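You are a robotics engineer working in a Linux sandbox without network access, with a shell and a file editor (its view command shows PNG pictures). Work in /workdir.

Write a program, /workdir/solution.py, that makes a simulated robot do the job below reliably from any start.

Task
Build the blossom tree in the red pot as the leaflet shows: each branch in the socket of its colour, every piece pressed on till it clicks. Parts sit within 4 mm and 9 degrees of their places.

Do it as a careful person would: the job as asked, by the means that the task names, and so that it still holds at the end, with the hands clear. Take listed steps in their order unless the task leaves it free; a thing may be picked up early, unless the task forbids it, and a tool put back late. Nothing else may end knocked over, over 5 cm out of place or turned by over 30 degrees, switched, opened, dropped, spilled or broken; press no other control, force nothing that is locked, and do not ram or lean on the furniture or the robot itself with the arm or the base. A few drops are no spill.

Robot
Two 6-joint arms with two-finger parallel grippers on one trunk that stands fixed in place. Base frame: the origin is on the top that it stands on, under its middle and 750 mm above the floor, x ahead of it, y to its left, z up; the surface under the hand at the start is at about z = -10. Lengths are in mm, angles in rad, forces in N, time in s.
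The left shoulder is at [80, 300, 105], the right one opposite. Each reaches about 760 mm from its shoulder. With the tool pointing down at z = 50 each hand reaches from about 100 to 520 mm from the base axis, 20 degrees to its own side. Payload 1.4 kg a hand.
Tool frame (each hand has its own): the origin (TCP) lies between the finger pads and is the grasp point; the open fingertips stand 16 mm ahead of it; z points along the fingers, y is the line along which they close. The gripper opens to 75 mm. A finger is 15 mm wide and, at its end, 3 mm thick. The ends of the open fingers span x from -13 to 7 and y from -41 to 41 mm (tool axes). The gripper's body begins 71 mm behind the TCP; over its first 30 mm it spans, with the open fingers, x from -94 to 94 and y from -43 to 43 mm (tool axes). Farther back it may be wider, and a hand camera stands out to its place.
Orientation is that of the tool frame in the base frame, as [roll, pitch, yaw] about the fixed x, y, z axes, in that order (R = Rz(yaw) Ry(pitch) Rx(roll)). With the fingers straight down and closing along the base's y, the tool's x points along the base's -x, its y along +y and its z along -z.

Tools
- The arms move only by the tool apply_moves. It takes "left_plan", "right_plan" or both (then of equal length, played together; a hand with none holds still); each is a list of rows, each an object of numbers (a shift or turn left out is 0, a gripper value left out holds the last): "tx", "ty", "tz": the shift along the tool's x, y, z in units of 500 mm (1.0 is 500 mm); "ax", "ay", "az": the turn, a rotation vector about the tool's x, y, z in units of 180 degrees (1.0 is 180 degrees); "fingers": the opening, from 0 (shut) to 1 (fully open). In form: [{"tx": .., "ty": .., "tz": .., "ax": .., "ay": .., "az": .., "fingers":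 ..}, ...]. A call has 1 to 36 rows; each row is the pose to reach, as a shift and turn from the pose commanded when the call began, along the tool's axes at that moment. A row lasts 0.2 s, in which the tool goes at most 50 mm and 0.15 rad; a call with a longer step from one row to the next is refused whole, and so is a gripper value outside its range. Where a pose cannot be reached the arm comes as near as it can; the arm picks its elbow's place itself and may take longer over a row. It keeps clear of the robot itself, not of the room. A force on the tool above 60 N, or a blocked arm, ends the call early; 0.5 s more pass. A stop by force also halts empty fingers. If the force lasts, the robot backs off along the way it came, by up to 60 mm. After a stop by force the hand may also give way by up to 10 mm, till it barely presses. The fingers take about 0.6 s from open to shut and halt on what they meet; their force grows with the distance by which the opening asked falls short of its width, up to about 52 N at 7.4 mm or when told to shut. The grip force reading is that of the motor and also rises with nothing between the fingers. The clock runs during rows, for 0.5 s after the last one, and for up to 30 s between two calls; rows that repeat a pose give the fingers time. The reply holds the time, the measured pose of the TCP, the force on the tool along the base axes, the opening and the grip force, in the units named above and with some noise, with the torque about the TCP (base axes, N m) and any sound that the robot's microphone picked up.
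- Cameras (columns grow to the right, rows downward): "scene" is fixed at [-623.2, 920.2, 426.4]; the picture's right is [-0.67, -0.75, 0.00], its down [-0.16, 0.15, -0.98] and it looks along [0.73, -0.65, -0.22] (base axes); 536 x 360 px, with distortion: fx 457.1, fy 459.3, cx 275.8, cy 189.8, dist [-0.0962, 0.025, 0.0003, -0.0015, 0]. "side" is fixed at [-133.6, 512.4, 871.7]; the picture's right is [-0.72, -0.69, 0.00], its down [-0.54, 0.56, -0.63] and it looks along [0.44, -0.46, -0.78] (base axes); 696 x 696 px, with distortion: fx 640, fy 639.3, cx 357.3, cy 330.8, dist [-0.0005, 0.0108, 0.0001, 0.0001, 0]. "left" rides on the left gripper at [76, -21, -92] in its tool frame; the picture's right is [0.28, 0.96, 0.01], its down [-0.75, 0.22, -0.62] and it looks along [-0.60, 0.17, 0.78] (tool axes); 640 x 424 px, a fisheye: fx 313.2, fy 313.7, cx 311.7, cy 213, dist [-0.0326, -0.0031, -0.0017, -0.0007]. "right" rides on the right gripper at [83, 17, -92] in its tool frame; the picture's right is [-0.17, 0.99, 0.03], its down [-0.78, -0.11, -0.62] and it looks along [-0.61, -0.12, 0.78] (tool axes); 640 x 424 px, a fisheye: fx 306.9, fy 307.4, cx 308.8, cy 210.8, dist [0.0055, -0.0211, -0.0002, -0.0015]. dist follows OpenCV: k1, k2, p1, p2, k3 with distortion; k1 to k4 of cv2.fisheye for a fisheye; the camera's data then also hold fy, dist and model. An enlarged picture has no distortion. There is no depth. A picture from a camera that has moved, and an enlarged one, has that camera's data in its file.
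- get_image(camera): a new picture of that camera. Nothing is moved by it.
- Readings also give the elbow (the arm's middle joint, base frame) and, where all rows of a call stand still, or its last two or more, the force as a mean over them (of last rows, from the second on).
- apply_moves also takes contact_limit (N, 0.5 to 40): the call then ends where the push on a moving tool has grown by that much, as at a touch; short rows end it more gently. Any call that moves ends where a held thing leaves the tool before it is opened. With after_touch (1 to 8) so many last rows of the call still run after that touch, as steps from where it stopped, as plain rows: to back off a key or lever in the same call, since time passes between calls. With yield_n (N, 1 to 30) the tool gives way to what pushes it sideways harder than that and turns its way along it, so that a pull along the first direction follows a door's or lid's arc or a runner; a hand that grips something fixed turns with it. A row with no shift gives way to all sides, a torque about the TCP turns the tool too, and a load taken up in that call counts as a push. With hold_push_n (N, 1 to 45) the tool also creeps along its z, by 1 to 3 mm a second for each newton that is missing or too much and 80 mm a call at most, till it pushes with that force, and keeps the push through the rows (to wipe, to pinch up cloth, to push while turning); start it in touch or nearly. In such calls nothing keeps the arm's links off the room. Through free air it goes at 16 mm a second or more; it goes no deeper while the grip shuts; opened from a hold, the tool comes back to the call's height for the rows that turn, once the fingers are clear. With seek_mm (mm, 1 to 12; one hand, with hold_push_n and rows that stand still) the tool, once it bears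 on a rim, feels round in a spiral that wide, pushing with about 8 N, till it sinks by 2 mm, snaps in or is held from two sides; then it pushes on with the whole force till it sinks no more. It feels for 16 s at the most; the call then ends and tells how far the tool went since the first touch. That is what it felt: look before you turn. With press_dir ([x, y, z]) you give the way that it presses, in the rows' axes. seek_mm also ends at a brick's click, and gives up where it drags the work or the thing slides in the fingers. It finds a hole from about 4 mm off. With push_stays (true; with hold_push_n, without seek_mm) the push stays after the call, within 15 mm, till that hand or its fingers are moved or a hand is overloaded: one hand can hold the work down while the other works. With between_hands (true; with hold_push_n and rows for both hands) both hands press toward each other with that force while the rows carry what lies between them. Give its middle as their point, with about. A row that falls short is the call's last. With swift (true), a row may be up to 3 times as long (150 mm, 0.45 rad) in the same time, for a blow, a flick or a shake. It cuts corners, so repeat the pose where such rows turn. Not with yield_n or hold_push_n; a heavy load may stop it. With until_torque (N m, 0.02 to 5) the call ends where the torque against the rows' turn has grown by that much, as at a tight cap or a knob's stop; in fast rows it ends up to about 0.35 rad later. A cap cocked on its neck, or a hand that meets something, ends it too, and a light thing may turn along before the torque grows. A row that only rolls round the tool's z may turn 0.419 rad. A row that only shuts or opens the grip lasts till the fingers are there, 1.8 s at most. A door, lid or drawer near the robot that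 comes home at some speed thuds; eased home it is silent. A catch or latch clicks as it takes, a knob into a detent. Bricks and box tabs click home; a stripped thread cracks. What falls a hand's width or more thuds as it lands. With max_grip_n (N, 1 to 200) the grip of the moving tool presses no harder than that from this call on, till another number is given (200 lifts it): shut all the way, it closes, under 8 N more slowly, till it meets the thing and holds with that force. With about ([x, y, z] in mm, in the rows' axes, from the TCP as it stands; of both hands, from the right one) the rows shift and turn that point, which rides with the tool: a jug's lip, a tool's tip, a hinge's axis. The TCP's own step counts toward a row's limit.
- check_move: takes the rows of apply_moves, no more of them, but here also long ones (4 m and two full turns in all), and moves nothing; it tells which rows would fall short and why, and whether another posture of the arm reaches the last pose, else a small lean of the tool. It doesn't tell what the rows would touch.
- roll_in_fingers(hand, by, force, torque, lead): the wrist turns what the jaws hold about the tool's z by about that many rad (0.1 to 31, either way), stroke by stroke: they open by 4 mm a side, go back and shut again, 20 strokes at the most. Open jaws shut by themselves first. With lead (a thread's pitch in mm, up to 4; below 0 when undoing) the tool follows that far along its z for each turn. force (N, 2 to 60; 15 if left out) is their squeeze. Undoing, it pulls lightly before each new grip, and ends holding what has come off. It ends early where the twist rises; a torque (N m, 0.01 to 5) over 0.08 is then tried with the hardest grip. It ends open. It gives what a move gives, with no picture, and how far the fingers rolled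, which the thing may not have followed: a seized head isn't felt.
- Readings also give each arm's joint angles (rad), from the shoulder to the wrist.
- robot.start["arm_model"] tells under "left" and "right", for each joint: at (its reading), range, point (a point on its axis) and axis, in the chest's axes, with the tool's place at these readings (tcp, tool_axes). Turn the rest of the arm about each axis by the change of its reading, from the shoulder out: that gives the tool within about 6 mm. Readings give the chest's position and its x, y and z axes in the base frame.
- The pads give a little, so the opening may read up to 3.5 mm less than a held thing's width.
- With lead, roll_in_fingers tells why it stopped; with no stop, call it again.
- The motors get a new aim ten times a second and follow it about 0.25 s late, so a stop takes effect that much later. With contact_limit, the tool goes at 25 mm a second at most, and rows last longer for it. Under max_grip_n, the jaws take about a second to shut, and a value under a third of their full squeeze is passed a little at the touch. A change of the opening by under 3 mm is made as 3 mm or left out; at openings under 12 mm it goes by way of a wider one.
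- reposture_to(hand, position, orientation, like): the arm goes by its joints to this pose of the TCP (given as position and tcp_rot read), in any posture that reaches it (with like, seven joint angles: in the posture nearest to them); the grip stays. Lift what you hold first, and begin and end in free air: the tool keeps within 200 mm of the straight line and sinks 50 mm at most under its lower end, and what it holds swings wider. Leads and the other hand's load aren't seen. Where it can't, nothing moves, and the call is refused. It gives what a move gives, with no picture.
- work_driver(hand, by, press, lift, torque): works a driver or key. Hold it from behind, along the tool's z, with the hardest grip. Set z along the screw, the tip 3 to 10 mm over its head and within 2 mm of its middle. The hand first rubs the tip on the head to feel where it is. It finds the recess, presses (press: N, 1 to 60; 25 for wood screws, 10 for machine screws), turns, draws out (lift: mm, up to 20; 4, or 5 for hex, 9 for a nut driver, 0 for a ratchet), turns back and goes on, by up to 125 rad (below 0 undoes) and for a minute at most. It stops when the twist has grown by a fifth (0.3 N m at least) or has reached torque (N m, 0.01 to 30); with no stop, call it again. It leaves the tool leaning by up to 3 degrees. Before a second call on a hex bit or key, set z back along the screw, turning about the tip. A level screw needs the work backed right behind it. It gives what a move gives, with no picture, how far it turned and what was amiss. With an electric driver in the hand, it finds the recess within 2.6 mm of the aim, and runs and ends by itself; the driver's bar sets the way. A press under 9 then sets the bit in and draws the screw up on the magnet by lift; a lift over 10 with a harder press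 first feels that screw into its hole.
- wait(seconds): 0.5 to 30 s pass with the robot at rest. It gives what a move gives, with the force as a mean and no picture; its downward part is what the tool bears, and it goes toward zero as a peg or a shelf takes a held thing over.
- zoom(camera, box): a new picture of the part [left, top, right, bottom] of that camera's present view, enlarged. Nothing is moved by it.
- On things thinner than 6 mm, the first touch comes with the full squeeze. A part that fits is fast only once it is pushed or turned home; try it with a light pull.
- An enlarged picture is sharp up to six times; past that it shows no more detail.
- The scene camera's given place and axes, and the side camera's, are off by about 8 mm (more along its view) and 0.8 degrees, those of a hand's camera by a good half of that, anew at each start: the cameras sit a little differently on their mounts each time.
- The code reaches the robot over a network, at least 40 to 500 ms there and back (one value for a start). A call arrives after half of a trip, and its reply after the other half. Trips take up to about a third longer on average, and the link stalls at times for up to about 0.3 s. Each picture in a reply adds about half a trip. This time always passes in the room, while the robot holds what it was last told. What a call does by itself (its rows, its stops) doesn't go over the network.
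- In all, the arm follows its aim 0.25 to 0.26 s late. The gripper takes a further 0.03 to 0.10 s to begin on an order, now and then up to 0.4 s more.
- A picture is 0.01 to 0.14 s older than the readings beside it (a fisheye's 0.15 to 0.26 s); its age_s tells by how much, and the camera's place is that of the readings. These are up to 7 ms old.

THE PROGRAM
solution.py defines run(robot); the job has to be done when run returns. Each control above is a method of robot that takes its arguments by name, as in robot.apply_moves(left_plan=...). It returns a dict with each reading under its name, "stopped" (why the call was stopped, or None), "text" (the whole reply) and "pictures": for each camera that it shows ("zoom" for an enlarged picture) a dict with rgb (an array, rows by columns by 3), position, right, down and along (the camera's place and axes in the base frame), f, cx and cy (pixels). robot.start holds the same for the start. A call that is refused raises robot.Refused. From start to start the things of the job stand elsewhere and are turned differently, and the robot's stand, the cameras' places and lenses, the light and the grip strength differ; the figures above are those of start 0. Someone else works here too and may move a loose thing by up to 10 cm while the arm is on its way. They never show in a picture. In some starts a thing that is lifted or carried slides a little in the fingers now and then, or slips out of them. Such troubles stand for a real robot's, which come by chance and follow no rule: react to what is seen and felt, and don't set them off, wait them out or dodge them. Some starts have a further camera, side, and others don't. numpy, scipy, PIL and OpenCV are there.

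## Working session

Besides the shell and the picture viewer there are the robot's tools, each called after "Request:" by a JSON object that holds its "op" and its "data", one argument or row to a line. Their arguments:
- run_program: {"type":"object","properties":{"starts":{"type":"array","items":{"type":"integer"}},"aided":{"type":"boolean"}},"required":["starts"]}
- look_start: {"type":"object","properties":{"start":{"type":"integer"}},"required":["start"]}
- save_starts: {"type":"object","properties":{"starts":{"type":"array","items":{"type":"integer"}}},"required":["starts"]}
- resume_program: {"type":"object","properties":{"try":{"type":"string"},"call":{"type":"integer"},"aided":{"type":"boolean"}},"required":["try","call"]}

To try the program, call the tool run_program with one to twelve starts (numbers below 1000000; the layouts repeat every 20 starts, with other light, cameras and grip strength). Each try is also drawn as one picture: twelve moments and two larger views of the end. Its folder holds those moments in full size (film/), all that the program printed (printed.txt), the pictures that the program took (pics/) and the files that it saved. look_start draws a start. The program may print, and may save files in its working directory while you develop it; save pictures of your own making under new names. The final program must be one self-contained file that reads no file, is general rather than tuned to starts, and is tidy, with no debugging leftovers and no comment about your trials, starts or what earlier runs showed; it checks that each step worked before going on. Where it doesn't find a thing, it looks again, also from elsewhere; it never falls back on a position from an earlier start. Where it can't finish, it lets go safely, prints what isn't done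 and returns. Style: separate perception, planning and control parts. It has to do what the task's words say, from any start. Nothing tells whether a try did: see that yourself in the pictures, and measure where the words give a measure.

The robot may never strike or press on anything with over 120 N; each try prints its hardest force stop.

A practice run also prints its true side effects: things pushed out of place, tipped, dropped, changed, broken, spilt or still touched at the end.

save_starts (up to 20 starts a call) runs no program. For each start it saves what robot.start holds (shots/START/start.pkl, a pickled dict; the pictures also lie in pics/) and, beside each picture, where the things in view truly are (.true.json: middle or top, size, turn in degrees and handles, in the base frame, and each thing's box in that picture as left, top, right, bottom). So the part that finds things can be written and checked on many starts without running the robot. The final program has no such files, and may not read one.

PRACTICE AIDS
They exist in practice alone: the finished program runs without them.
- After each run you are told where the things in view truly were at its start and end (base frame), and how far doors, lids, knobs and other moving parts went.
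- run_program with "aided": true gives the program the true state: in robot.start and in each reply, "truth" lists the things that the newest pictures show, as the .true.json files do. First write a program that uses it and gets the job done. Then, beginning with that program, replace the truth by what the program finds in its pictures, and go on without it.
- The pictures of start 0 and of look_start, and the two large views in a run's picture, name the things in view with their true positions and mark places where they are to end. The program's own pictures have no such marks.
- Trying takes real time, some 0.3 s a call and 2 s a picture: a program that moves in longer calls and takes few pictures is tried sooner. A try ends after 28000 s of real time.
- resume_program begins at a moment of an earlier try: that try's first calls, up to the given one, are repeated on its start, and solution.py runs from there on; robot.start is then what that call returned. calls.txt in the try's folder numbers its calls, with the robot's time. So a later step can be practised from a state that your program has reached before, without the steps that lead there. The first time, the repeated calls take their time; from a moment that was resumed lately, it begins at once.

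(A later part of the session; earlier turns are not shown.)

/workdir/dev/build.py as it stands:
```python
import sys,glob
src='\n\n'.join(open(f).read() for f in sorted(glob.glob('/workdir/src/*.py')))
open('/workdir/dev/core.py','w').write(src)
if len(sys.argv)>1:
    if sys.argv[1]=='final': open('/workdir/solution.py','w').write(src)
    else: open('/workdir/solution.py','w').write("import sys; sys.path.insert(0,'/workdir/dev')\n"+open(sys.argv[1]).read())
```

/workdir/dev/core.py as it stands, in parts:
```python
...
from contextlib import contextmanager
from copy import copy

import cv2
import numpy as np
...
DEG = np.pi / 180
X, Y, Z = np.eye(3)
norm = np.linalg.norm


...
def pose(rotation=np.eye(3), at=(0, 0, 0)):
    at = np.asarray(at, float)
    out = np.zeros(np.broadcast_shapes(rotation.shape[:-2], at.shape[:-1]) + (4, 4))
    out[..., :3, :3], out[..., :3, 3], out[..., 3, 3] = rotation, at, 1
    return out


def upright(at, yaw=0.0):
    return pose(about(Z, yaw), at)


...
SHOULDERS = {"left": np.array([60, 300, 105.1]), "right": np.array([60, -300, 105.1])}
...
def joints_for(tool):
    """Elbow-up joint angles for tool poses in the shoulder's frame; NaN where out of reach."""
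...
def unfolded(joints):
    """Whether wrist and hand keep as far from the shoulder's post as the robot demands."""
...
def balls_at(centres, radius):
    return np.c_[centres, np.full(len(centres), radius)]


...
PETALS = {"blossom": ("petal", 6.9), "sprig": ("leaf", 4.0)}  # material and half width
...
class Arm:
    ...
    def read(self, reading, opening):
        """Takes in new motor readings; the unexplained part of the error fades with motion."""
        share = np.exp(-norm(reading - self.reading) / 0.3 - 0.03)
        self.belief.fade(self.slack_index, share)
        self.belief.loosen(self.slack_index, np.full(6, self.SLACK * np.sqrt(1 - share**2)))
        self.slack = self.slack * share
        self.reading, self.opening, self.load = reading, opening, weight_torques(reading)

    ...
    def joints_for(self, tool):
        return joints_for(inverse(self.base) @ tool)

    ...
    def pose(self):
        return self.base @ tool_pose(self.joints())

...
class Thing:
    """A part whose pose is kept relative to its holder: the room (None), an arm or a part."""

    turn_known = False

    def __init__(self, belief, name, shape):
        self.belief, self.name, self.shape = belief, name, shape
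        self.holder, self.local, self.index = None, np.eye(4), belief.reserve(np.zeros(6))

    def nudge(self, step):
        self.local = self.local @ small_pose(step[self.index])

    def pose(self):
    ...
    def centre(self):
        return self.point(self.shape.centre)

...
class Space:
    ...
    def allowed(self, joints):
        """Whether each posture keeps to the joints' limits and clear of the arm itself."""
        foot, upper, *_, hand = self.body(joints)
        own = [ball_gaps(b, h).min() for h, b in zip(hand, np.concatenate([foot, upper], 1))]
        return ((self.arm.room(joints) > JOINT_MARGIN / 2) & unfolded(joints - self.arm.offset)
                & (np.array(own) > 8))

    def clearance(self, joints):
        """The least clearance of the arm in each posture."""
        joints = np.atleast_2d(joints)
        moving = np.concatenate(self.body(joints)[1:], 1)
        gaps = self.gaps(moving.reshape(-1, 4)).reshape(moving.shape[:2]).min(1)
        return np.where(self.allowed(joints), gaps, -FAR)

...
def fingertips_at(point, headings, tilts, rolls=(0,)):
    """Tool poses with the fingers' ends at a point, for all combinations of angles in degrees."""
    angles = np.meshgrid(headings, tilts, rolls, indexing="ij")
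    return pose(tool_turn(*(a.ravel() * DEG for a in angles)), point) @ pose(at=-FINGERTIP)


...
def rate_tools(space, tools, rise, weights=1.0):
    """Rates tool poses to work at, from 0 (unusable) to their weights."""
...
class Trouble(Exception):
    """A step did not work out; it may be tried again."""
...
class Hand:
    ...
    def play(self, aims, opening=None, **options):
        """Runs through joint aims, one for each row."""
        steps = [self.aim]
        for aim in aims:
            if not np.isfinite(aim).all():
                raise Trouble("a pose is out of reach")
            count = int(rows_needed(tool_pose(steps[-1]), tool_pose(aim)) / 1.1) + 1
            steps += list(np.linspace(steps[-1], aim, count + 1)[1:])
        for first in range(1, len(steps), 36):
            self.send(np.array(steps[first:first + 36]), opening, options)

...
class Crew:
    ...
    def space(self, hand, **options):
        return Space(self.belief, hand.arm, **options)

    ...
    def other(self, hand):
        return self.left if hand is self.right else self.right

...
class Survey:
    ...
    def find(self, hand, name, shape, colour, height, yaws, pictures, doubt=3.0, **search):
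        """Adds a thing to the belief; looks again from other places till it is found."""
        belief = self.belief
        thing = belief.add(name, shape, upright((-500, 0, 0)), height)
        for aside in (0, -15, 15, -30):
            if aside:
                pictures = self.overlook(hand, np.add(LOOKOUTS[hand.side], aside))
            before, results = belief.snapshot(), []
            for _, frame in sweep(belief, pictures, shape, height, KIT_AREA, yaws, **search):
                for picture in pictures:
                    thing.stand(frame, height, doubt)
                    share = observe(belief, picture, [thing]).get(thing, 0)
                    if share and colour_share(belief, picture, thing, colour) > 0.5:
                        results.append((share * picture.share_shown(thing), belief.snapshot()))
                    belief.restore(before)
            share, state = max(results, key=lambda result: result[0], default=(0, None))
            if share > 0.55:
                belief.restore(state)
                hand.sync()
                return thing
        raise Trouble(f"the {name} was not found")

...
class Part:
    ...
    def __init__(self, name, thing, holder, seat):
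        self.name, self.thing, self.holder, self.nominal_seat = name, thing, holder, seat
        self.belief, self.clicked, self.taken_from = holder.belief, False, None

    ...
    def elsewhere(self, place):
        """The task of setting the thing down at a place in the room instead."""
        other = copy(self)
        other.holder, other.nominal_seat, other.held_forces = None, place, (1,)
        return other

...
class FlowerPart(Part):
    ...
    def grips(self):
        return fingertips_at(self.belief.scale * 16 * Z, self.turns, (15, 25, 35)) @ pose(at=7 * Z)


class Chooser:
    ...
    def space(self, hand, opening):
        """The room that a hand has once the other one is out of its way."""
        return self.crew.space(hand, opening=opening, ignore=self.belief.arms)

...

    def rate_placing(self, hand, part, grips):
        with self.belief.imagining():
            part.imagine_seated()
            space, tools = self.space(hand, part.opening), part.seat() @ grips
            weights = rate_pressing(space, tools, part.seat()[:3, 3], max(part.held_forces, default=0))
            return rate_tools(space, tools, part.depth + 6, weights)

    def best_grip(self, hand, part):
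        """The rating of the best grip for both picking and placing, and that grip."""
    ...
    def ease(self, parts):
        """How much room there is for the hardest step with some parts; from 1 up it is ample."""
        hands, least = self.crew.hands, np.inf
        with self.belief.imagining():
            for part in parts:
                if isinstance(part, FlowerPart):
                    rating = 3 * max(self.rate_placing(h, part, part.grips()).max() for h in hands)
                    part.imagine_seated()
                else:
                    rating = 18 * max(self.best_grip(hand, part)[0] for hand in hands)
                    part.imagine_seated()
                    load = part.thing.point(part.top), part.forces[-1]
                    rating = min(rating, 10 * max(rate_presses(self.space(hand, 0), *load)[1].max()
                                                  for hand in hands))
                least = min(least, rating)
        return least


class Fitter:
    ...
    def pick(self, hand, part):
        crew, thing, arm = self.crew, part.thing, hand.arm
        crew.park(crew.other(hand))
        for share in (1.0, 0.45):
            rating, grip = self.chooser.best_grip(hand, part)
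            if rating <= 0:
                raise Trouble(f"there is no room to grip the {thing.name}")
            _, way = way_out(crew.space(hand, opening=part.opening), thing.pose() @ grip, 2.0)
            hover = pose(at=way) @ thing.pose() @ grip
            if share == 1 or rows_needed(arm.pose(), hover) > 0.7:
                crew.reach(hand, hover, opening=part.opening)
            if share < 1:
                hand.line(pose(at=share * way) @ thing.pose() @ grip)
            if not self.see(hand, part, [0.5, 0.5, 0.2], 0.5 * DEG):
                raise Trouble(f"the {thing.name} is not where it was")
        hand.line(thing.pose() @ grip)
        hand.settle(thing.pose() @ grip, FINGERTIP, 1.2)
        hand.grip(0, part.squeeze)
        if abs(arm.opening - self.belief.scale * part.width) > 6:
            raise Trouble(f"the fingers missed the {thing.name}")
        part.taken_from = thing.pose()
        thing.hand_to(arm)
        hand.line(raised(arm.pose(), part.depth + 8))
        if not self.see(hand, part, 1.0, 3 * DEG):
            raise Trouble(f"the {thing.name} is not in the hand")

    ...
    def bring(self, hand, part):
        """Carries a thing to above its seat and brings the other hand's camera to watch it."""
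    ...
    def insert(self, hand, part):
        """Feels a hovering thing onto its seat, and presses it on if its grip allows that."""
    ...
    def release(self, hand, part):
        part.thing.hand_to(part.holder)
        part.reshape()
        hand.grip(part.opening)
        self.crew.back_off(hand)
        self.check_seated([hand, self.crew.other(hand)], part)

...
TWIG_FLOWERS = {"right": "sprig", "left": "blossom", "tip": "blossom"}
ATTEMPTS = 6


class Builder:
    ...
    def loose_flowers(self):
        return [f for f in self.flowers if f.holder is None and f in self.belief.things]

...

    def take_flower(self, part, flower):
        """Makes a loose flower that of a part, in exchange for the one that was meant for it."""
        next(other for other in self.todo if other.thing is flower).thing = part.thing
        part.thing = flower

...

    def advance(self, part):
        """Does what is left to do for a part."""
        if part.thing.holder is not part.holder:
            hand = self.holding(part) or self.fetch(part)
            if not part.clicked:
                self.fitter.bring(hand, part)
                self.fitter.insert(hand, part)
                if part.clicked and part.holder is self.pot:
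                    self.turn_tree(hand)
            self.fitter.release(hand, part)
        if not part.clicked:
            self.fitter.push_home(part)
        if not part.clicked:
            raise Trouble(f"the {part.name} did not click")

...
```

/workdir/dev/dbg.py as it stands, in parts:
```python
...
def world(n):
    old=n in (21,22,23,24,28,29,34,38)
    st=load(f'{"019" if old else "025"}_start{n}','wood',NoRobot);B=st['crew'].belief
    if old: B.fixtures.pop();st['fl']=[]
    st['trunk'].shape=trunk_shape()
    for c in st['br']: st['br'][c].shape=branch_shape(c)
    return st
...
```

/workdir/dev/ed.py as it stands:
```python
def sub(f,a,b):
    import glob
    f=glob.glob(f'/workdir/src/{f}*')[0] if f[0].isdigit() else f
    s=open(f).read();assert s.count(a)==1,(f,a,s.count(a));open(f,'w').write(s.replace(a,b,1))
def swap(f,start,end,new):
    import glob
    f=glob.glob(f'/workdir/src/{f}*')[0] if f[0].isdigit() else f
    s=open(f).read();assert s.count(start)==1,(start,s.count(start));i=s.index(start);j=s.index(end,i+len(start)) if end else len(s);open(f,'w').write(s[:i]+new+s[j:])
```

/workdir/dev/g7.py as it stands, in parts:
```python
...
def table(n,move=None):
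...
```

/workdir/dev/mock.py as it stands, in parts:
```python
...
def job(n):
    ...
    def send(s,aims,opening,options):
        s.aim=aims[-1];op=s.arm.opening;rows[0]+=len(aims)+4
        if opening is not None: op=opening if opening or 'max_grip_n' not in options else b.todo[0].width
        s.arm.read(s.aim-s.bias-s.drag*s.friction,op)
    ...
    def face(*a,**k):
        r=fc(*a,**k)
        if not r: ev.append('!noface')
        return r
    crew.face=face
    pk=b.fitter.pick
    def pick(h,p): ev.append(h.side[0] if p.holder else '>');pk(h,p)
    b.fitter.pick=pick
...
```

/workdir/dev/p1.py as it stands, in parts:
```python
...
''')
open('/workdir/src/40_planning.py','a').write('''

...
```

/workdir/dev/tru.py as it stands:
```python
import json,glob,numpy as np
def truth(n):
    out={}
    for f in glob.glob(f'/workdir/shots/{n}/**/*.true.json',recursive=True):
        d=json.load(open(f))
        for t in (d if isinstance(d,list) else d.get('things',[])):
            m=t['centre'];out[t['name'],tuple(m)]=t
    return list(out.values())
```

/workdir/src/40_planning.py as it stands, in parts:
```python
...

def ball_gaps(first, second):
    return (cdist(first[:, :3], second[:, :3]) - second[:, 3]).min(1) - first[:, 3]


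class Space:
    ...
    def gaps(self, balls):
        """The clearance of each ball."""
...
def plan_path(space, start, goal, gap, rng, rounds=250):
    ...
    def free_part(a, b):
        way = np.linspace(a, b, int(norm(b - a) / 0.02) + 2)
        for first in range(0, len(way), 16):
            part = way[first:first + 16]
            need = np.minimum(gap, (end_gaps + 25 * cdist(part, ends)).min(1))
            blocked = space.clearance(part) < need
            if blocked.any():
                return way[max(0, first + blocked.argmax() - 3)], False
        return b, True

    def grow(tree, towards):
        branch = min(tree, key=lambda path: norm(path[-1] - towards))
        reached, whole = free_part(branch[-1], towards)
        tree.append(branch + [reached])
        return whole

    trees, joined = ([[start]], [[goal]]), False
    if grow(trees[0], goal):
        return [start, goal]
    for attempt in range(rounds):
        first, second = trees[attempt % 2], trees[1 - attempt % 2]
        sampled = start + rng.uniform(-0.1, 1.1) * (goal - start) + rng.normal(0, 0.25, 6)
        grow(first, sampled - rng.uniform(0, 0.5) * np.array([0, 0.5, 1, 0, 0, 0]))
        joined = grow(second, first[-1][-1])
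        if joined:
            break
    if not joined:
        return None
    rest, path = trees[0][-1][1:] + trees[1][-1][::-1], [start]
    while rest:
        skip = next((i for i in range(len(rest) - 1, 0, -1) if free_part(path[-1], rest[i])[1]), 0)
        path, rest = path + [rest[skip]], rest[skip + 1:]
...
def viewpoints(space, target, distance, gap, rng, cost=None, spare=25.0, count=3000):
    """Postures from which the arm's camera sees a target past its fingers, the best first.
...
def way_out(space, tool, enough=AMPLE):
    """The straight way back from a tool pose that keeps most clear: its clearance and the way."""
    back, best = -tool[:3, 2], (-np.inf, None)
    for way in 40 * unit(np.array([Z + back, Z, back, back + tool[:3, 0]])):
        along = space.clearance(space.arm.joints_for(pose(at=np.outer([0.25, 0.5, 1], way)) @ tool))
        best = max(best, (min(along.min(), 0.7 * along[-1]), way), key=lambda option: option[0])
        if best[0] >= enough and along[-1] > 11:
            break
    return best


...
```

```bash
cd /workdir/dev; cat > q.py <<'EOF'
from dbg import *
from tru import truth
for n in (5,6,7,19): print(n,sorted([(int(norm(np.array(t['centre'][:2])-[60,-300])),*map(int,t['centre'][:2])) for t in truth(n) if t['name'].split()[-1] in PETALS])[:3])
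st=world(26);crew=st['crew'];B=crew.belief;B.things=[t for t in B.things if t.name not in PETALS];R=crew.right;sp=crew.space(R,opening=44);print(R.arm.offset/DEG)
for x in (150,160,170,180,190,200,215,230):
    s=f'{x} '
    for tilt in (-10,0,8,15,25,35):
        s+=f'| t{tilt} '
        for roll in (0,10,20):
            T=fingertips_at((x,-300,B.table+26),range(0,360,15),(tilt,),(roll,-roll))@pose(at=7*Z)
            r=rate_tools(sp,T,15);s+='%2d '%(100*r.max())
    print(s)
T=fingertips_at((180,-300,B.table+26),range(0,121,30),(15,))@pose(at=7*Z);q=R.arm.joints_for(T);print(q/DEG,unfolded(q-R.arm.offset),sp.allowed(q),sp.clearance(q))
EOF
python3 q.py
```

```text
5 [(146, 186, -374), (151, 211, -311), (154, 208, -255)]
6 [(127, 181, -340), (150, 181, -390), (154, 210, -261)]
7 [(138, 198, -315), (162, 219, -265), (168, 213, -370)]
19 [(142, 199, -331), (147, 188, -374), (192, 237, -224)]
[ 0.18  0.4   0.13 -1.07  0.66 -1.43]
150 | t-10  0  0  0 | t0  0  0  0 | t8  0  0  0 | t15  0  0  0 | t25  0  0  0 | t35  0  0  0 
160 | t-10  0  0 92 | t0  0  0 94 | t8  0  0  0 | t15  0  0  0 | t25  0  0  0 | t35  0  0  0 
170 | t-10 97 95 92 | t0  0  0 95 | t8  0  0 96 | t15  0  0  0 | t25  0  0  0 | t35  0  0  0 
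180 | t-10 97 96 94 | t0 98 97 95 | t8  0 97 96 | t15  0  0 97 | t25  0  0 90 | t35  0  0 71 
190 | t-10 98 98 95 | t0 98 98 96 | t8  0 98 97 | t15  0 98 97 | t25  0 92 96 | t35  0 84 88 
200 | t-10 98 99 99 | t0 99 99 96 | t8 99 99 97 | t15 99 98 98 | t25 92 98 98 | t35  0 95 96 
215 | t-10 98 99 99 | t0 99 99 98 | t8 99 99 98 | t15 99 99 98 | t25 99 99 99 | t35 96 99 99 
230 | t-10 99 99 99 | t0 99 99 98 | t8 99 99 99 | t15 99 99 99 | t25 99 99 99 | t35 99 99 99 
[[   1.18  -40.64   61.83   54.65   -0.24    1.34]
 [   0.81  -39.88   61.47   56.05    7.31  -28.14]
 [   0.55  -37.6    60.43   60.2    12.96  -58.38]
 [   0.45  -34.37   59.1    65.94   15.1   -89.35]
 [   0.54  -31.17   57.93   71.54   13.15 -120.15]] [ True  True False False False] [False False False False False] [-40. -40. -40. -40. -40.]
```

```bash
cd /workdir/dev; cat > q.py <<'EOF'
from ed import *
sub('70','''        return fingertips_at(self.belief.scale * 16 * Z, self.turns, (15, 25, 35)) @ pose(at=7 * Z)''',
'''        head = self.belief.scale * 16 * Z
        return fingertips_at(head, self.turns, (-9, 3, 15, 25, 35)) @ pose(at=7 * Z)''')
swap('80','    def take_flower(','    def advance(','''    def best_flower(self, hand, part):
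        """The rating of a hand's grip on a loose flower that suits a part, and that flower.

        The left hand reaches few of them, so the right one begins with those at its own foot.
        """
        trial, best = copy(part), (0.0, None)
        flowers = [flower for flower in self.loose_flowers() if flower.name == part.thing.name]
        for trial.thing in sorted(flowers, key=lambda f: norm(f.centre() - FLOWER_CORNERS[hand.side])):
            rating = self.chooser.best_grip(hand, trial)[0]
            best = max(best, (rating, trial.thing), key=first)
            if rating > 0.35:
                break
        return best

    def take_flower(self, part, flower):
        """Makes a loose flower that of a part, in exchange for the one that was meant for it."""
        if flower is None:
            raise Trouble(f"no {part.thing.name} lies in reach")
        next(other for other in self.todo if other.thing is flower).thing = part.thing
        part.thing = flower

    def free_place(self, part):
        """A bare place on the table where both hands can handle a part's thing."""
        places = np.array([[x, y, self.belief.table] for x in range(120, 460, 30)
                           for y in range(-200, 300, 30)])
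        room = np.minimum(self.chooser.space(self.crew.left, 0).gaps(balls_at(places + 40 * Z, 0)),
                          cdist(places, self.board).min(1) - 70)
        best = (0.0, None)
        for place in sorted(places[room > 35], key=lambda place: norm(place - 280 * X)):
            rating = min(self.chooser.rate_placing(hand, part.elsewhere(upright(place))).max()
                         for hand in self.crew.hands)
            best = max(best, (rating, upright(place)), key=first)
            if rating > 0.6:
                break
        if best[1] is None:
            raise Trouble(f"there is no place to set the {part.thing.name} down")
        return best[1]

    def set_down(self, hand, stop):
        self.fitter.bring(hand, stop)
        self.fitter.insert(hand, stop)
        self.fitter.release(hand, stop)

    def relay(self, part):
        """Stands a flower that is awkward to take on a free place of the table."""
        place = self.free_place(part)
        _, flower, hand = max(((*self.best_flower(hand, part.elsewhere(place)), hand)
                               for hand in self.crew.hands), key=first)
        self.take_flower(part, flower)
        self.fitter.pick(hand, part.elsewhere(place))
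        self.set_down(hand, part.elsewhere(place))

    def fetch(self, part):
        """Gets a part's thing into a hand that can place it."""
        crew, chooser = self.crew, self.chooser
        if isinstance(part, FlowerPart):
            left, right = (chooser.rate_placing(hand, part).max() for hand in crew.hands)
            hand = crew.right if right > min(left, 0.45) else crew.left
            rating, flower = self.best_flower(hand, part)
            if rating < 0.2 * max(left, right):
                self.relay(part)
                _, flower = self.best_flower(hand, part)
            self.take_flower(part, flower)
        else:
            left, right = (chooser.best_grip(hand, part)[0] for hand in crew.hands)
            hand = crew.right if right > 2 * left else crew.left
        self.fitter.pick(hand, part)
        return hand

''')
sub('80','ATTEMPTS = 6\n','FLOWER_CORNERS = {"left": SHOULDERS["left"], "right": SHOULDERS["right"] + [70, -70, 0]}\nATTEMPTS = 6\n')
sub('70','''    def rate_placing(self, hand, part, grips):
        with''','''    def rate_placing(self, hand, part, grips=None):
        grips = part.grips() if grips is None else grips
        with''')
sub('70','self.rate_placing(h, part, part.grips()).max() for h in hands','self.rate_placing(hand, part).max() for hand in hands')
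sub('70','self.belief, self.clicked, self.taken_from = holder.belief, False, None','self.belief, self.clicked = holder.belief, False')
sub('70','part.taken_from = thing.pose()','thing.taken_from = thing.pose()')
sub('30','    turn_known = False\n','    turn_known, taken_from = False, None\n')
import glob
for f in glob.glob('/workdir/src/*.py'):
    s=open(f).read();open(f,'w').write(s.replace('key=lambda option: option[0]','key=first').replace('key=lambda result: result[0]','key=first'))
sub('00','norm = np.linalg.norm\n','norm, first = np.linalg.norm, itemgetter(0)\n')
sub('00','from copy import copy\n','from copy import copy\nfrom operator import itemgetter\n')
s=open('/workdir/src/40_planning.py').read()
s=s.replace('for first in range(0, len(way), 16):','for begin in range(0, len(way), 16):').replace('way[first:first + 16]','way[begin:begin + 16]').replace('first + blocked','begin + blocked').replace('first, second = trees','one, other = trees').replace('grow(first, s','grow(one, s').replace('grow(second, first[-1][-1])','grow(other, one[-1][-1])')
s=s.replace('def ball_gaps(first, second):\n    return (cdist(first[:, :3], second[:, :3]) - second[:, 3]).min(1) - first[:, 3]','def ball_gaps(balls, others):\n    return (cdist(balls[:, :3], others[:, :3]) - others[:, 3]).min(1) - balls[:, 3]')
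open('/workdir/src/40_planning.py','w').write(s)
sub('50','''        for first in range(1, len(steps), 36):
            self.send(np.array(steps[first:first + 36]), opening, options)''','''        for begin in range(1, len(steps), 36):
            self.send(np.array(steps[begin:begin + 36]), opening, options)''')
sub('mock.py','''        if not r: ev.append('!noface')''','''        if not r:
            ev.append('!')
            if len(sys.argv)>1:
                h,t,d=a;sp=crew.space(h);V=lambda d,**k:len(list(__import__('itertools').islice(viewpoints(sp,t,d,14,rng,**k),50)))
                ev.append(f'({V(d)},{V(d,spare=130)},{V((280,380))},{V((280,380),spare=130)})')''')
EOF
python3 q.py; grep -n "first" ../src/*.py | grep -v "key=first" | cut -c1-140; python3 build.py; export OMP_NUM_THREADS=1; timeout 570 python3 mock.py 22 24 26 27 2>&1 | tail -20
```

```text
../src/00_geometry.py:23:norm, first = np.linalg.norm, itemgetter(0)
../src/40_planning.py:127:    """Postures from which the arm's camera sees a target past its fingers, the best first.
../src/50_control.py:34:        self.swing = self.aim[0]  # of the first link, beyond the backlash
../src/60_job.py:41:        """Moves to the first of some postures that a free path leads to."""
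../src/60_job.py:152:        # The first updates were linearised far from the truth, so the pictures are taken in anew.
22 turn-12 lll!(0,0,29,45)llrrrlr!(0,0,0,0)lrrrlllrr 58s robot 875s
24 turn0 lllllrrrrrr!(0,0,0,0)rrrrr!(1,28,0,11)rrr!(0,10,0,5) 36s robot 833s
26 turn0 rllllrrrrrrrrrrrrrr 41s robot 903s
27 turn0 rllllrrrrrr!(0,6,0,0)rrrrrrr!(2,22,3,50)r!(0,4,0,26) 44s robot 875s
```

```bash
cd /workdir; wc -l src/*.py; cat src/00_geometry.py src/10_robot.py src/20_kit.py
```

```text
  103 src/00_geometry.py
  143 src/10_robot.py
  193 src/20_kit.py
  581 src/30_perception.py
  209 src/40_planning.py
  191 src/50_control.py
  202 src/60_job.py
  285 src/70_fitting.py
  174 src/80_run.py
 2081 total
"""Builds the blossom tree in the red pot.

Parts of this file: geometry, the robot's and the kit's shapes, perception, planning, control
and the job itself.  Lengths are in mm, angles in rad and forces in N.
"""
from contextlib import contextmanager
from copy import copy
from operator import itemgetter

import cv2
import numpy as np
from scipy.interpolate import CubicSpline
from scipy.linalg import block_diag
from scipy.spatial.distance import cdist
from scipy.spatial.transform import Rotation

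# ======================================================================================
# Geometry
# ======================================================================================

DEG = np.pi / 180
X, Y, Z = np.eye(3)
norm, first = np.linalg.norm, itemgetter(0)


def turn(vector):
    return Rotation.from_rotvec(vector).as_matrix()


def turn_vector(matrix):
    return Rotation.from_matrix(matrix[..., :3, :3]).as_rotvec()


def skew(v):
    return np.array([[0, -v[2], v[1]], [v[2], 0, -v[0]], [-v[1], v[0], 0]])


def about(axis, angle):
    """Rotation matrices about a unit axis, for one angle or many."""
    k, angle = skew(axis), np.asarray(angle, float)[..., None, None]
    return np.eye(3) + np.sin(angle) * k + (1 - np.cos(angle)) * (k @ k)


def pose(rotation=np.eye(3), at=(0, 0, 0)):
    at = np.asarray(at, float)
    out = np.zeros(np.broadcast_shapes(rotation.shape[:-2], at.shape[:-1]) + (4, 4))
    out[..., :3, :3], out[..., :3, 3], out[..., 3, 3] = rotation, at, 1
    return out


def upright(at, yaw=0.0):
    return pose(about(Z, yaw), at)


def small_pose(step):
    return pose(turn(step[3:]), step[:3])


def inverse(frame):
    return pose(frame[:3, :3].T, -frame[:3, :3].T @ frame[:3, 3])


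def carry(frame, points):
    """Points given in a frame (or in each of many), in the axes that the frame is given in."""
    if frame.ndim == 2:
        return np.asarray(points) @ frame[:3, :3].T + frame[:3, 3]
    return points @ frame[..., :3, :3].swapaxes(-1, -2) + frame[..., None, :3, 3]


def raised(frame, height):
    return pose(at=np.multiply.outer(height, Z)) @ frame


def adjoint(frame):
    """Takes a small motion (shift, turn) in a frame's own axes to the outer axes."""
    out = np.zeros((6, 6))
    out[:3, :3] = out[3:, 3:] = frame[:3, :3]
    out[:3, 3:] = skew(frame[:3, 3]) @ frame[:3, :3]
    return out


def between(start, end, shares):
    """Poses on the straight way from start to end."""
    shares = np.asarray(shares, float)[:, None]
    spin = turn(shares * turn_vector(end[:3, :3] @ start[:3, :3].T))
    return pose(spin @ start[:3, :3], start[:3, 3] + shares * (end - start)[:3, 3])


def yaw_of(frame):
    return np.arctan2(frame[1, 0], frame[0, 0])


def lean_of(frame):
    return np.arccos(np.clip(frame[2, 2], -1, 1))


def unit(v):
    return v / norm(v, axis=-1, keepdims=True)


def ring(count, phase=0.0):
    angles = phase + np.arange(count) * 2 * np.pi / count
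    return np.c_[np.cos(angles), np.sin(angles), np.zeros(count)]
# ======================================================================================
# The robot's shape
# ======================================================================================

SHOULDERS = {"left": np.array([60, 300, 105.1]), "right": np.array([60, -300, 105.1])}
JOINT_AXES = np.array([Z, Y, Y, Y, Z, X])
JOINT_POINTS = np.array([[0, 0, 0], [20, 0, 0], [20, 0, 264], [265, 0, 324], [339, 0, 324],
                         [339, 0, 324.0]])
TOOL_AT_ZERO = pose(about(Y, np.pi / 2), [505.3, 0, 280])
JOINT_LOW = np.array([-2.58, -1.535, -1.33, -1.535, -1.535, -2.059])
JOINT_HIGH = np.array([2.58, 2.059, 1.483, 1.535, 1.535, 2.059])
JOINT_STIFFNESS = np.array([80, 80, 80, 10, 10, 10]) * 1000.0  # N mm / rad
JOINT_FRICTION = np.array([0.26, 0.33, 0.07, 0.23, 0.19, 0.12]) * DEG  # as a lag behind the aim
SWING_BACKLASH = 0.12 * DEG
LINK_MASSES = [(1, 1.4, [20, 0, 132]), (2, 1.0, [140, 0, 315]), (3, 0.45, [320, 0, 350]),
               (4, 0.4, [370, 0, 324]), (5, 0.7, [420, 0, 315])]
FULL_OPENING = 75.0


def links(joints):
    """How each link has moved from the zero posture, in the shoulder's frame."""
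    out, frame = [], np.eye(4)
    for i, (axis, point) in enumerate(zip(JOINT_AXES, JOINT_POINTS)):
        rotation = about(axis, joints[..., i])
        frame = frame @ pose(rotation, point - rotation @ point)
        out.append(frame)
    return out


def tool_pose(joints):
    return links(joints)[-1] @ TOOL_AT_ZERO


def joint_twists(joints):
    """The motion that a turn of each joint causes, as columns, about the shoulder's origin."""
    return np.array([adjoint(frame) @ np.r_[np.cross(point, axis), axis]
                     for frame, axis, point in zip(links(joints), JOINT_AXES, JOINT_POINTS)]).T


def weight_torques(joints):
    """What the arm's own weight puts on each joint, in N m."""
    frames, twists, out = links(joints), joint_twists(joints), np.zeros(6)
    for link, mass, centre in LINK_MASSES:
        force = -9.81e-3 * mass * Z
        load = np.r_[force, np.cross(carry(frames[link], centre), force)]
        out[:link + 1] += (twists.T @ load)[:link + 1]
    return out


def joints_for(tool):
    """Elbow-up joint angles for tool poses in the shoulder's frame; NaN where out of reach."""
    wrist = tool[..., :3, 3] + tool[..., :3, :3] @ np.array([-44, 0, -166.3])
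    swing = np.arctan2(wrist[..., 1], wrist[..., 0])
    m = about(Z, -swing) @ tool[..., :3, :3] @ TOOL_AT_ZERO[:3, :3].T
    pitch = np.arctan2(-m[..., 2, 0], m[..., 0, 0])
    out = np.hypot(wrist[..., 0], wrist[..., 1]) - 74 * np.cos(pitch) - 20
    up = wrist[..., 2] + 74 * np.sin(pitch)
    upper, fore, span = 264, np.hypot(245, 60), np.hypot(out, up)
    with np.errstate(invalid="ignore"):
        rise = np.arctan2(up, out) + np.arccos((upper**2 + span**2 - fore**2) / (2 * upper * span))
    shoulder = np.pi / 2 - rise
    elbow = (np.arctan2(60, 245) - shoulder
             - np.arctan2(up - upper * np.sin(rise), out - upper * np.cos(rise)))
    return np.stack([swing, shoulder, elbow, pitch - shoulder - elbow,
                     np.arcsin(np.clip(m[..., 1, 0], -1, 1)),
                     np.arctan2(-m[..., 1, 2], m[..., 1, 1])], -1)


def joint_room(joints):
    """Distance to the nearest joint limit; negative beyond it or out of reach."""
    return np.nan_to_num(np.minimum(joints - JOINT_LOW, JOINT_HIGH - joints).min(-1), nan=-1)


def unfolded(joints):
    """Whether wrist and hand keep as far from the shoulder's post as the robot demands."""
    frames = links(np.nan_to_num(joints))
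    balls = [(frames[3], [[265, 0, 324], [302, 0, 324], [339, 0, 324]], 143),
             (frames[5], [[395, 0, 324], [450, 0, 324], [505, 0, 324]], 131)]
    out = True
    for frame, points, radius in balls:
        points = carry(frame, np.array(points, float))
        nearest = np.clip(points[..., 2:], -105, 0) * Z
        out = out & (norm(points - nearest, axis=-1).min(-1) > radius)
    return out


def tool_turn(heading, tilt, roll=0.0):
    """Fingers down, then tilted to point towards the heading and rolled about it."""
    return about(Z, heading) @ about(X, roll) @ about(Y, -tilt) @ np.diag([-1.0, 1, -1])


def ball_row(start, end, count):
    """Balls (x, y, z, radius) from one to another."""
    return np.linspace(start, end, count)


LINK_BALLS = [
    ball_row([0, 0, -80, 60], [15, 0, 0, 62], 3),
    ball_row([20, 0, 45, 48], [20, 0, 264, 48], 7),
    np.vstack([[[20, 0, 264, 58], [60, 0, 310, 52]],
               ball_row([100, 0, 324, 42], [265, 0, 324, 44], 6)]),
    ball_row([300, 0, 350, 44], [339, 0, 380, 46], 2),
    ball_row([339, 0, 324, 44], [390, 0, 324, 38], 3),
]
# Sections of a finger: z, front x, back x, thickness.
FINGER_SECTIONS = np.array([[15.8, 7, -4.2, 2.7], [-11, 7, -26.8, 7.5], [-41, 7, -56, 18],
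                            [-72, 7, -94, 26]])
FINGERTIP = np.array([1.4, 0, 15.8])


def finger_solids(opening):
    solids = []
    for side in (1, -1):
        rims = [np.array([[x, side * (opening / 2 + y), z] for x in (front, back)
                          for y in (0, thick)]) for z, front, back, thick in FINGER_SECTIONS]
        solids += [(colour, np.vstack(rims[i:i + 2]))
                   for i, colour in enumerate(("finger", "robot", "robot"))]
    return solids


def finger_section(z):
    return [np.interp(-z, -FINGER_SECTIONS[:, 0], FINGER_SECTIONS[:, i]) for i in (1, 2, 3)]


def in_fingers(points, opening, margin=0.5):
    """Whether points in the tool's frame lie inside a finger."""
    x, y, z = points[..., 0], abs(points[..., 1]) - opening / 2, points[..., 2]
    front, back, thick = finger_section(z)
    return np.max([x - front, back - x, -y, y - thick, z - FINGERTIP[2]], 0) < margin


def hand_balls(opening, camera_at):
    """Balls that cover the fingers, the gripper's body and the camera, in the tool's frame."""
    rows = []
    for z in (14.5, 11.5, 8, 4, -1, -7, -14, -22, -32, -44, -60):
        front, back, thick = finger_section(z)
        r, count = thick / 2, int((front - back) / (1.3 * thick)) + 1
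        for y in (opening / 2 + r, -opening / 2 - r):
            rows.append(ball_row([front - r, y, z, 1.15 * r], [back + r, y, z, 1.15 * r], count))
    rows += [ball_row([x, -32, -86, 20], [x, 32, -86, 20], 4) for x in (-10, -44, -78)]
    lens = np.r_[camera_at + [8, 0, -8], 20]
    rows += [ball_row([5, 0, -105, 12], lens - [12, 0, 5, 7], 5), [lens]]
    return np.vstack(rows)
# ======================================================================================
# The kit's shapes, at nominal size; the true size is one common factor that is measured
# ======================================================================================

# How each material looks: hue and its tolerance (degrees), least and most saturation, least and
# most brightness.
HUES = {
    "bark": (18, 16, 0.25, 0.6, 0, 115), "pin": (72, 16, 0.35, 0.85, 50, 999),
    "red": (358, 17, 0.45, 1, 0, 999), "blue": (222, 22, 0.45, 1, 0, 999),
    "green": (130, 24, 0.42, 1, 0, 999), "white": (0, 180, 0, 0.14, 110, 999),
    "stem": (95, 28, 0.42, 1, 0, 130), "petal": (49, 12, 0.6, 1, 0, 999),
    "leaf": (112, 26, 0.45, 1, 0, 999), "dark": (25, 40, 0, 0.5, 0, 90),
    "finger": (0, 180, 0, 0.15, 0, 90),
}
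MATERIALS = list(HUES) + ["robot", "plain"]  # the last two only hide what lies behind them
PLAIN = MATERIALS.index("plain")


class Shape:
    """Convex solids for the cameras, balls and boxes for the planner, and colour probes.

    A probe (point, material, weight) tells what a search should or should not see at a point.
    """

    def __init__(self, solids, balls=(), boxes=(), probes=()):
        self.materials = np.array([MATERIALS.index(material) for material, _ in solids])
        self.points = np.vstack([points for _, points in solids])
        self.starts = np.cumsum([0] + [len(points) for _, points in solids])
        self.centre = (self.points.min(0) + self.points.max(0)) / 2
        self.size = 2 * norm(self.points - self.centre, axis=1).max()
        self.balls = np.vstack(balls) if len(balls) else np.zeros((0, 4))
        self.boxes, self.probes = list(boxes), list(probes)


def lathe(profile, at=(0, 0, 0)):
    return np.vstack([1.008 * r * ring(20) + z * Z for r, z in profile]) + at


def block(levels, frame=np.eye(4)):
    return carry(frame, [[i * x, j * y, z] for x, y, z in levels for i in (1, -1) for j in (1, -1)])


def oval(levels, count=72):
    rim = ring(count)
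    rim /= (abs(rim) ** 3.94).sum(1, keepdims=True) ** (1 / 3.94)
    return np.vstack([rim * [x, y, 0] + z * Z for x, y, z in levels])


def box(low, high):
    """A box for the planner: its middle's frame and its half sizes."""
    return pose(at=np.add(low, high) / 2), np.subtract(high, low) / 2


def balls_at(centres, radius):
    return np.c_[centres, np.full(len(centres), radius)]


def limb_curve(knots):
    return CubicSpline(np.linspace(0, 1, len(knots)), knots)


def limb(knots, pieces, material="bark"):
    """Solids and balls of a bent limb through knots (x, y, z, radius)."""
    curve, shares = limb_curve(knots), np.linspace(0, 1, pieces + 1)
    along = unit(curve(shares, 1)[:, :3])
    u = unit(np.cross(along, np.cross(along[0], along[-1] + [0.013, 0.017, 0.01])))
    rims = [c[:3] + 1.008 * c[3] * ring(20) @ np.array([a, b, Z])
            for c, a, b in zip(curve(shares), u, np.cross(along, u))]
    return ([(material, np.vstack(rims[i:i + 2])) for i in range(pieces)],
            curve(np.linspace(0, 1, 2 * pieces)))


PIN_HEIGHT, COLLAR_HEIGHT = 8.8, 4.5


def twig(knots, pieces=6):
    """A limb that ends in a collar with an upright pin."""
    solids, balls = limb(knots, pieces)
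    pin = knots[-1, :3] + COLLAR_HEIGHT * Z
    solids += [("pin", lathe([(1.95, 0), (1.95, 6.4), (1.56, 7.8), (0.88, PIN_HEIGHT)], pin)),
               ("bark", lathe([(4.0, -COLLAR_HEIGHT), (4.45, -1.6), (4.45, 0)], pin))]
    probes = [(b[:3], "bark", 0.3) for b in balls[1::2]] + [(pin + 4 * Z, "pin", 1.0)]
    return solids, np.vstack([balls, [*(pin - 2 * Z), 5], [*(pin + 6 * Z), 3]]), probes


BRANCH_LENGTHS = {"red": 100.9, "blue": 95.7, "white": 88.75, "green": 82.9}
BRANCH_PINS = {"tip": (100, 0, 38.6), "left": (48.8, 26.5, 44.7), "right": (49.8, -27.6, 32.7)}
BRANCH_LIMBS = {
    "tip": [(6.25, -0.25, 9.5, 5.07), (16.7, 1.84, 11.0, 5.25), (35.6, 1.55, 12.7, 4.58),
            (58, -3.1, 13.1, 4.32), (84, -0.7, 16.85, 3.78)],
    "left": [(29.1, 2.9, 12.9, 4.04), (42.9, 19.6, 22.9, 3.47)],
    "right": [(29.7, 0.6, 12.3, 3.96), (43.4, -19.25, 11.1, 3.51)],
}
BRANCH_PEG, BRANCH_CUBE_TOP, BRANCH_IN_RACK = 15.0, 14.4, 20.5


def branch_stretch(colour):
    return np.array([BRANCH_LENGTHS[colour] / 100, 1, 1, 1])


def branch_pin(colour, name):
    return BRANCH_PINS[name] * branch_stretch(colour)[:3]


def branch_knots(colour, name):
    end = branch_pin(colour, name) - COLLAR_HEIGHT * Z
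    return np.vstack([BRANCH_LIMBS[name] * branch_stretch(colour), [*end, 3.18]])


def branch_shape(colour):
    """The origin is under the middle of the coloured cube; x runs outwards along the limb."""
    stretch = branch_stretch(colour)
    solids = [(colour, block([(6.74, 6.44, 0), (6.74, 6.44, 12.4), (5.1, 4.45, BRANCH_CUBE_TOP)]))]
    balls = [balls_at(block([(3.4, 3.1, 3.3), (3.4, 3.1, 10.5)]), 4),
             ball_row([0, 0, -4, 4], [0, 0, 4 - BRANCH_PEG, 4], 2)]
    probes = [(3.5 * side + 9 * Z, colour, 1.0) for side in ring(4)]
    probes += [(20 * side + 7 * Z, colour, -0.3) for side in ring(6)]
    for name in BRANCH_LIMBS:
        part = twig(branch_knots(colour, name), 10 if name == "tip" else 6)
        solids, balls, probes = solids + part[0], balls + [part[1]], probes + part[2]
    probes += [(np.array([x, y, 14]) * stretch[:3], "bark", -0.5)
               for x in (14, 72, 84) for y in (-13, 13)]
    return Shape(solids, balls, probes=probes)


TRUNK_STEM = [(1.7, 6.4, 4.8, 10.1), (-1.35, -3.2, 26.7, 10.8), (-1.0, 0, 48.8, 9.5),
              (1.4, 3.0, 70.8, 8.5), (-2.3, -5.0, 92.7, 5.4)]
CROWN_PINS = {"left": np.array([-7.24, 24.02, 129.56]), "right": np.array([-4.46, -24.5, 117.72])}
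CROWN_LIMBS = {"left": [(0.1, -0.16, 89.9, 5.5), (-4.7, 16.3, 108.1, 4.3)],
               "right": [(-0.1, -2.0, 89.1, 5.4), (-3.1, -17.9, 98.2, 4.4)]}
SOCKETS = {"red": upright((-15.24, -26.48, 37.29), -119.75 * DEG),
           "blue": upright((-12.36, 27.96, 46.98), 113.7 * DEG),
           "white": upright((21.92, -20.87, 62.89), -43.5 * DEG),
           "green": upright((23.02, 19.88, 72.61), 40.0 * DEG)}
TRUNK_PEG, TRUNK_IN_STAND, TRUNK_FORK = 19.8, 23.6, np.array([-1.0, -2.0, 96.0])


def trunk_shape():
    """The origin is under the middle of the foot; the axes are those of the pot."""
    solids, stem = limb(TRUNK_STEM, 10)
    solids.append(("bark", lathe([(15, 0), (11.2, 16)], -0.3 * X)))
    balls = [stem, balls_at(9 * ring(8) + 4 * Z, 6),
             ball_row([0, 0, -5, 8], [0, 0, 6 - TRUNK_PEG, 8], 2)]
    probes = [(b[:3], "bark", 0.3) for b in stem[::2]]
    for name, knots in CROWN_LIMBS.items():
        part = twig(np.vstack([knots, [*(CROWN_PINS[name] - COLLAR_HEIGHT * Z), 2.84]]))
        solids, balls, probes = solids + part[0], balls + [part[1]], probes + part[2]
    for colour, seat in SOCKETS.items():
        x, y, z = seat[:3, 3]
        solids.append((colour, block([(7.5, 6.6, -17.6), (8.1, 7.15, -16.6), (8.1, 7.15, -0.7),
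                                      (7.4, 6.5, 0)], seat)))
        stub = limb([(0.2 * x, 0.2 * y, z - 30, 5.5), (0.6 * x, 0.6 * y, z - 27, 5),
                     (x, y, z - 21, 4)], 3, "plain")
        solids += stub[0]
        balls += [stub[1], balls_at(block([(4.1, 3.2, -4.2), (4.1, 3.2, -13.4)], seat), 4.8)]
        probes += [(seat[:3, 3] - 7 * Z + 4 * side, colour, 0.5) for side in ring(4)]
    return Shape(solids, balls, probes=probes)


POT_HEIGHT = 44.4


def pot_shape():
    """The origin is on top of the socket; the front, with the yellow mark, faces along -x."""
    solids = [("red", oval([(62, 83.6, -1.2), (62.9, 84.74, -2.55), (62.3, 84.6, -7.8)])),
              ("plain", oval([(59.8, 82.9, -6.6), (49.25, 66.6, -POT_HEIGHT)])),
              ("dark", block([(10.4, 12.3, -3.8), (10.4, 12.3, -0.4), (10, 11.9, 0)]))]
    probes = [(p, "red", 1.0) for p in oval([(57, 79, 0)], 24)]
    probes += [(p, "red", -0.7) for p in oval([(71, 93, 0)], 24)]
    probes += [(p, "red", -0.4) for p in oval([(38, 58, 0), (20, 30, 0)], 12)]
    return Shape(solids, boxes=[box((-62, -84, -POT_HEIGHT), (62, 84, 1))], probes=probes)


# Rings of five petals: distance and height of a petal's middle, half its length, its slope, and
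# the turn of the ring.
PETAL_RINGS = [(8.63, 14.36, 8.0, 0.5, 0.0), (6.94, 17.1, 8.47, 0.7, 36 * DEG)]
PETALS = {"blossom": ("petal", 6.9), "sprig": ("leaf", 4.0)}  # material and half width
FLOWER_STEM = [(4.44, 0), (4.78, 6.7), (7.1, 11.6)]
FLOWER_HEAD, FLOWER_WIDTH, BOARD_HEIGHT = 18.0, 27.8, 10.0


def flower_shape(kind, pinch=X, ratio=1.0):
    """The origin is under the middle of the stem.  A grip squashes it to a ratio along a line."""
    material, width = PETALS[kind]
    solids = [("stem", lathe(FLOWER_STEM[i:i + 2])) for i in range(len(FLOWER_STEM) - 1)]
    solids.append((material, lathe([(5.2, 12.6), (3.7, 20)])))
    for out, up, length, slope, phase in PETAL_RINGS:
        petal = np.vstack([ring(12) * [length, width, 0] + z * Z for z in (-0.27, 0.27)])
        petal = carry(pose(about(Y, -slope), (out, 0, up)), petal)
        solids += [(material, petal @ about(Z, phase + k * 72 * DEG).T) for k in range(5)]
    squash = np.eye(3) - (1 - ratio) * np.outer(pinch, pinch)
    balls = [[0, 0, 4.5, 5], [0, 0, 14, 8], balls_at(10.5 * ring(10) + FLOWER_HEAD * Z, 5)]
    return Shape([(material, points @ squash) for material, points in solids], balls)
```

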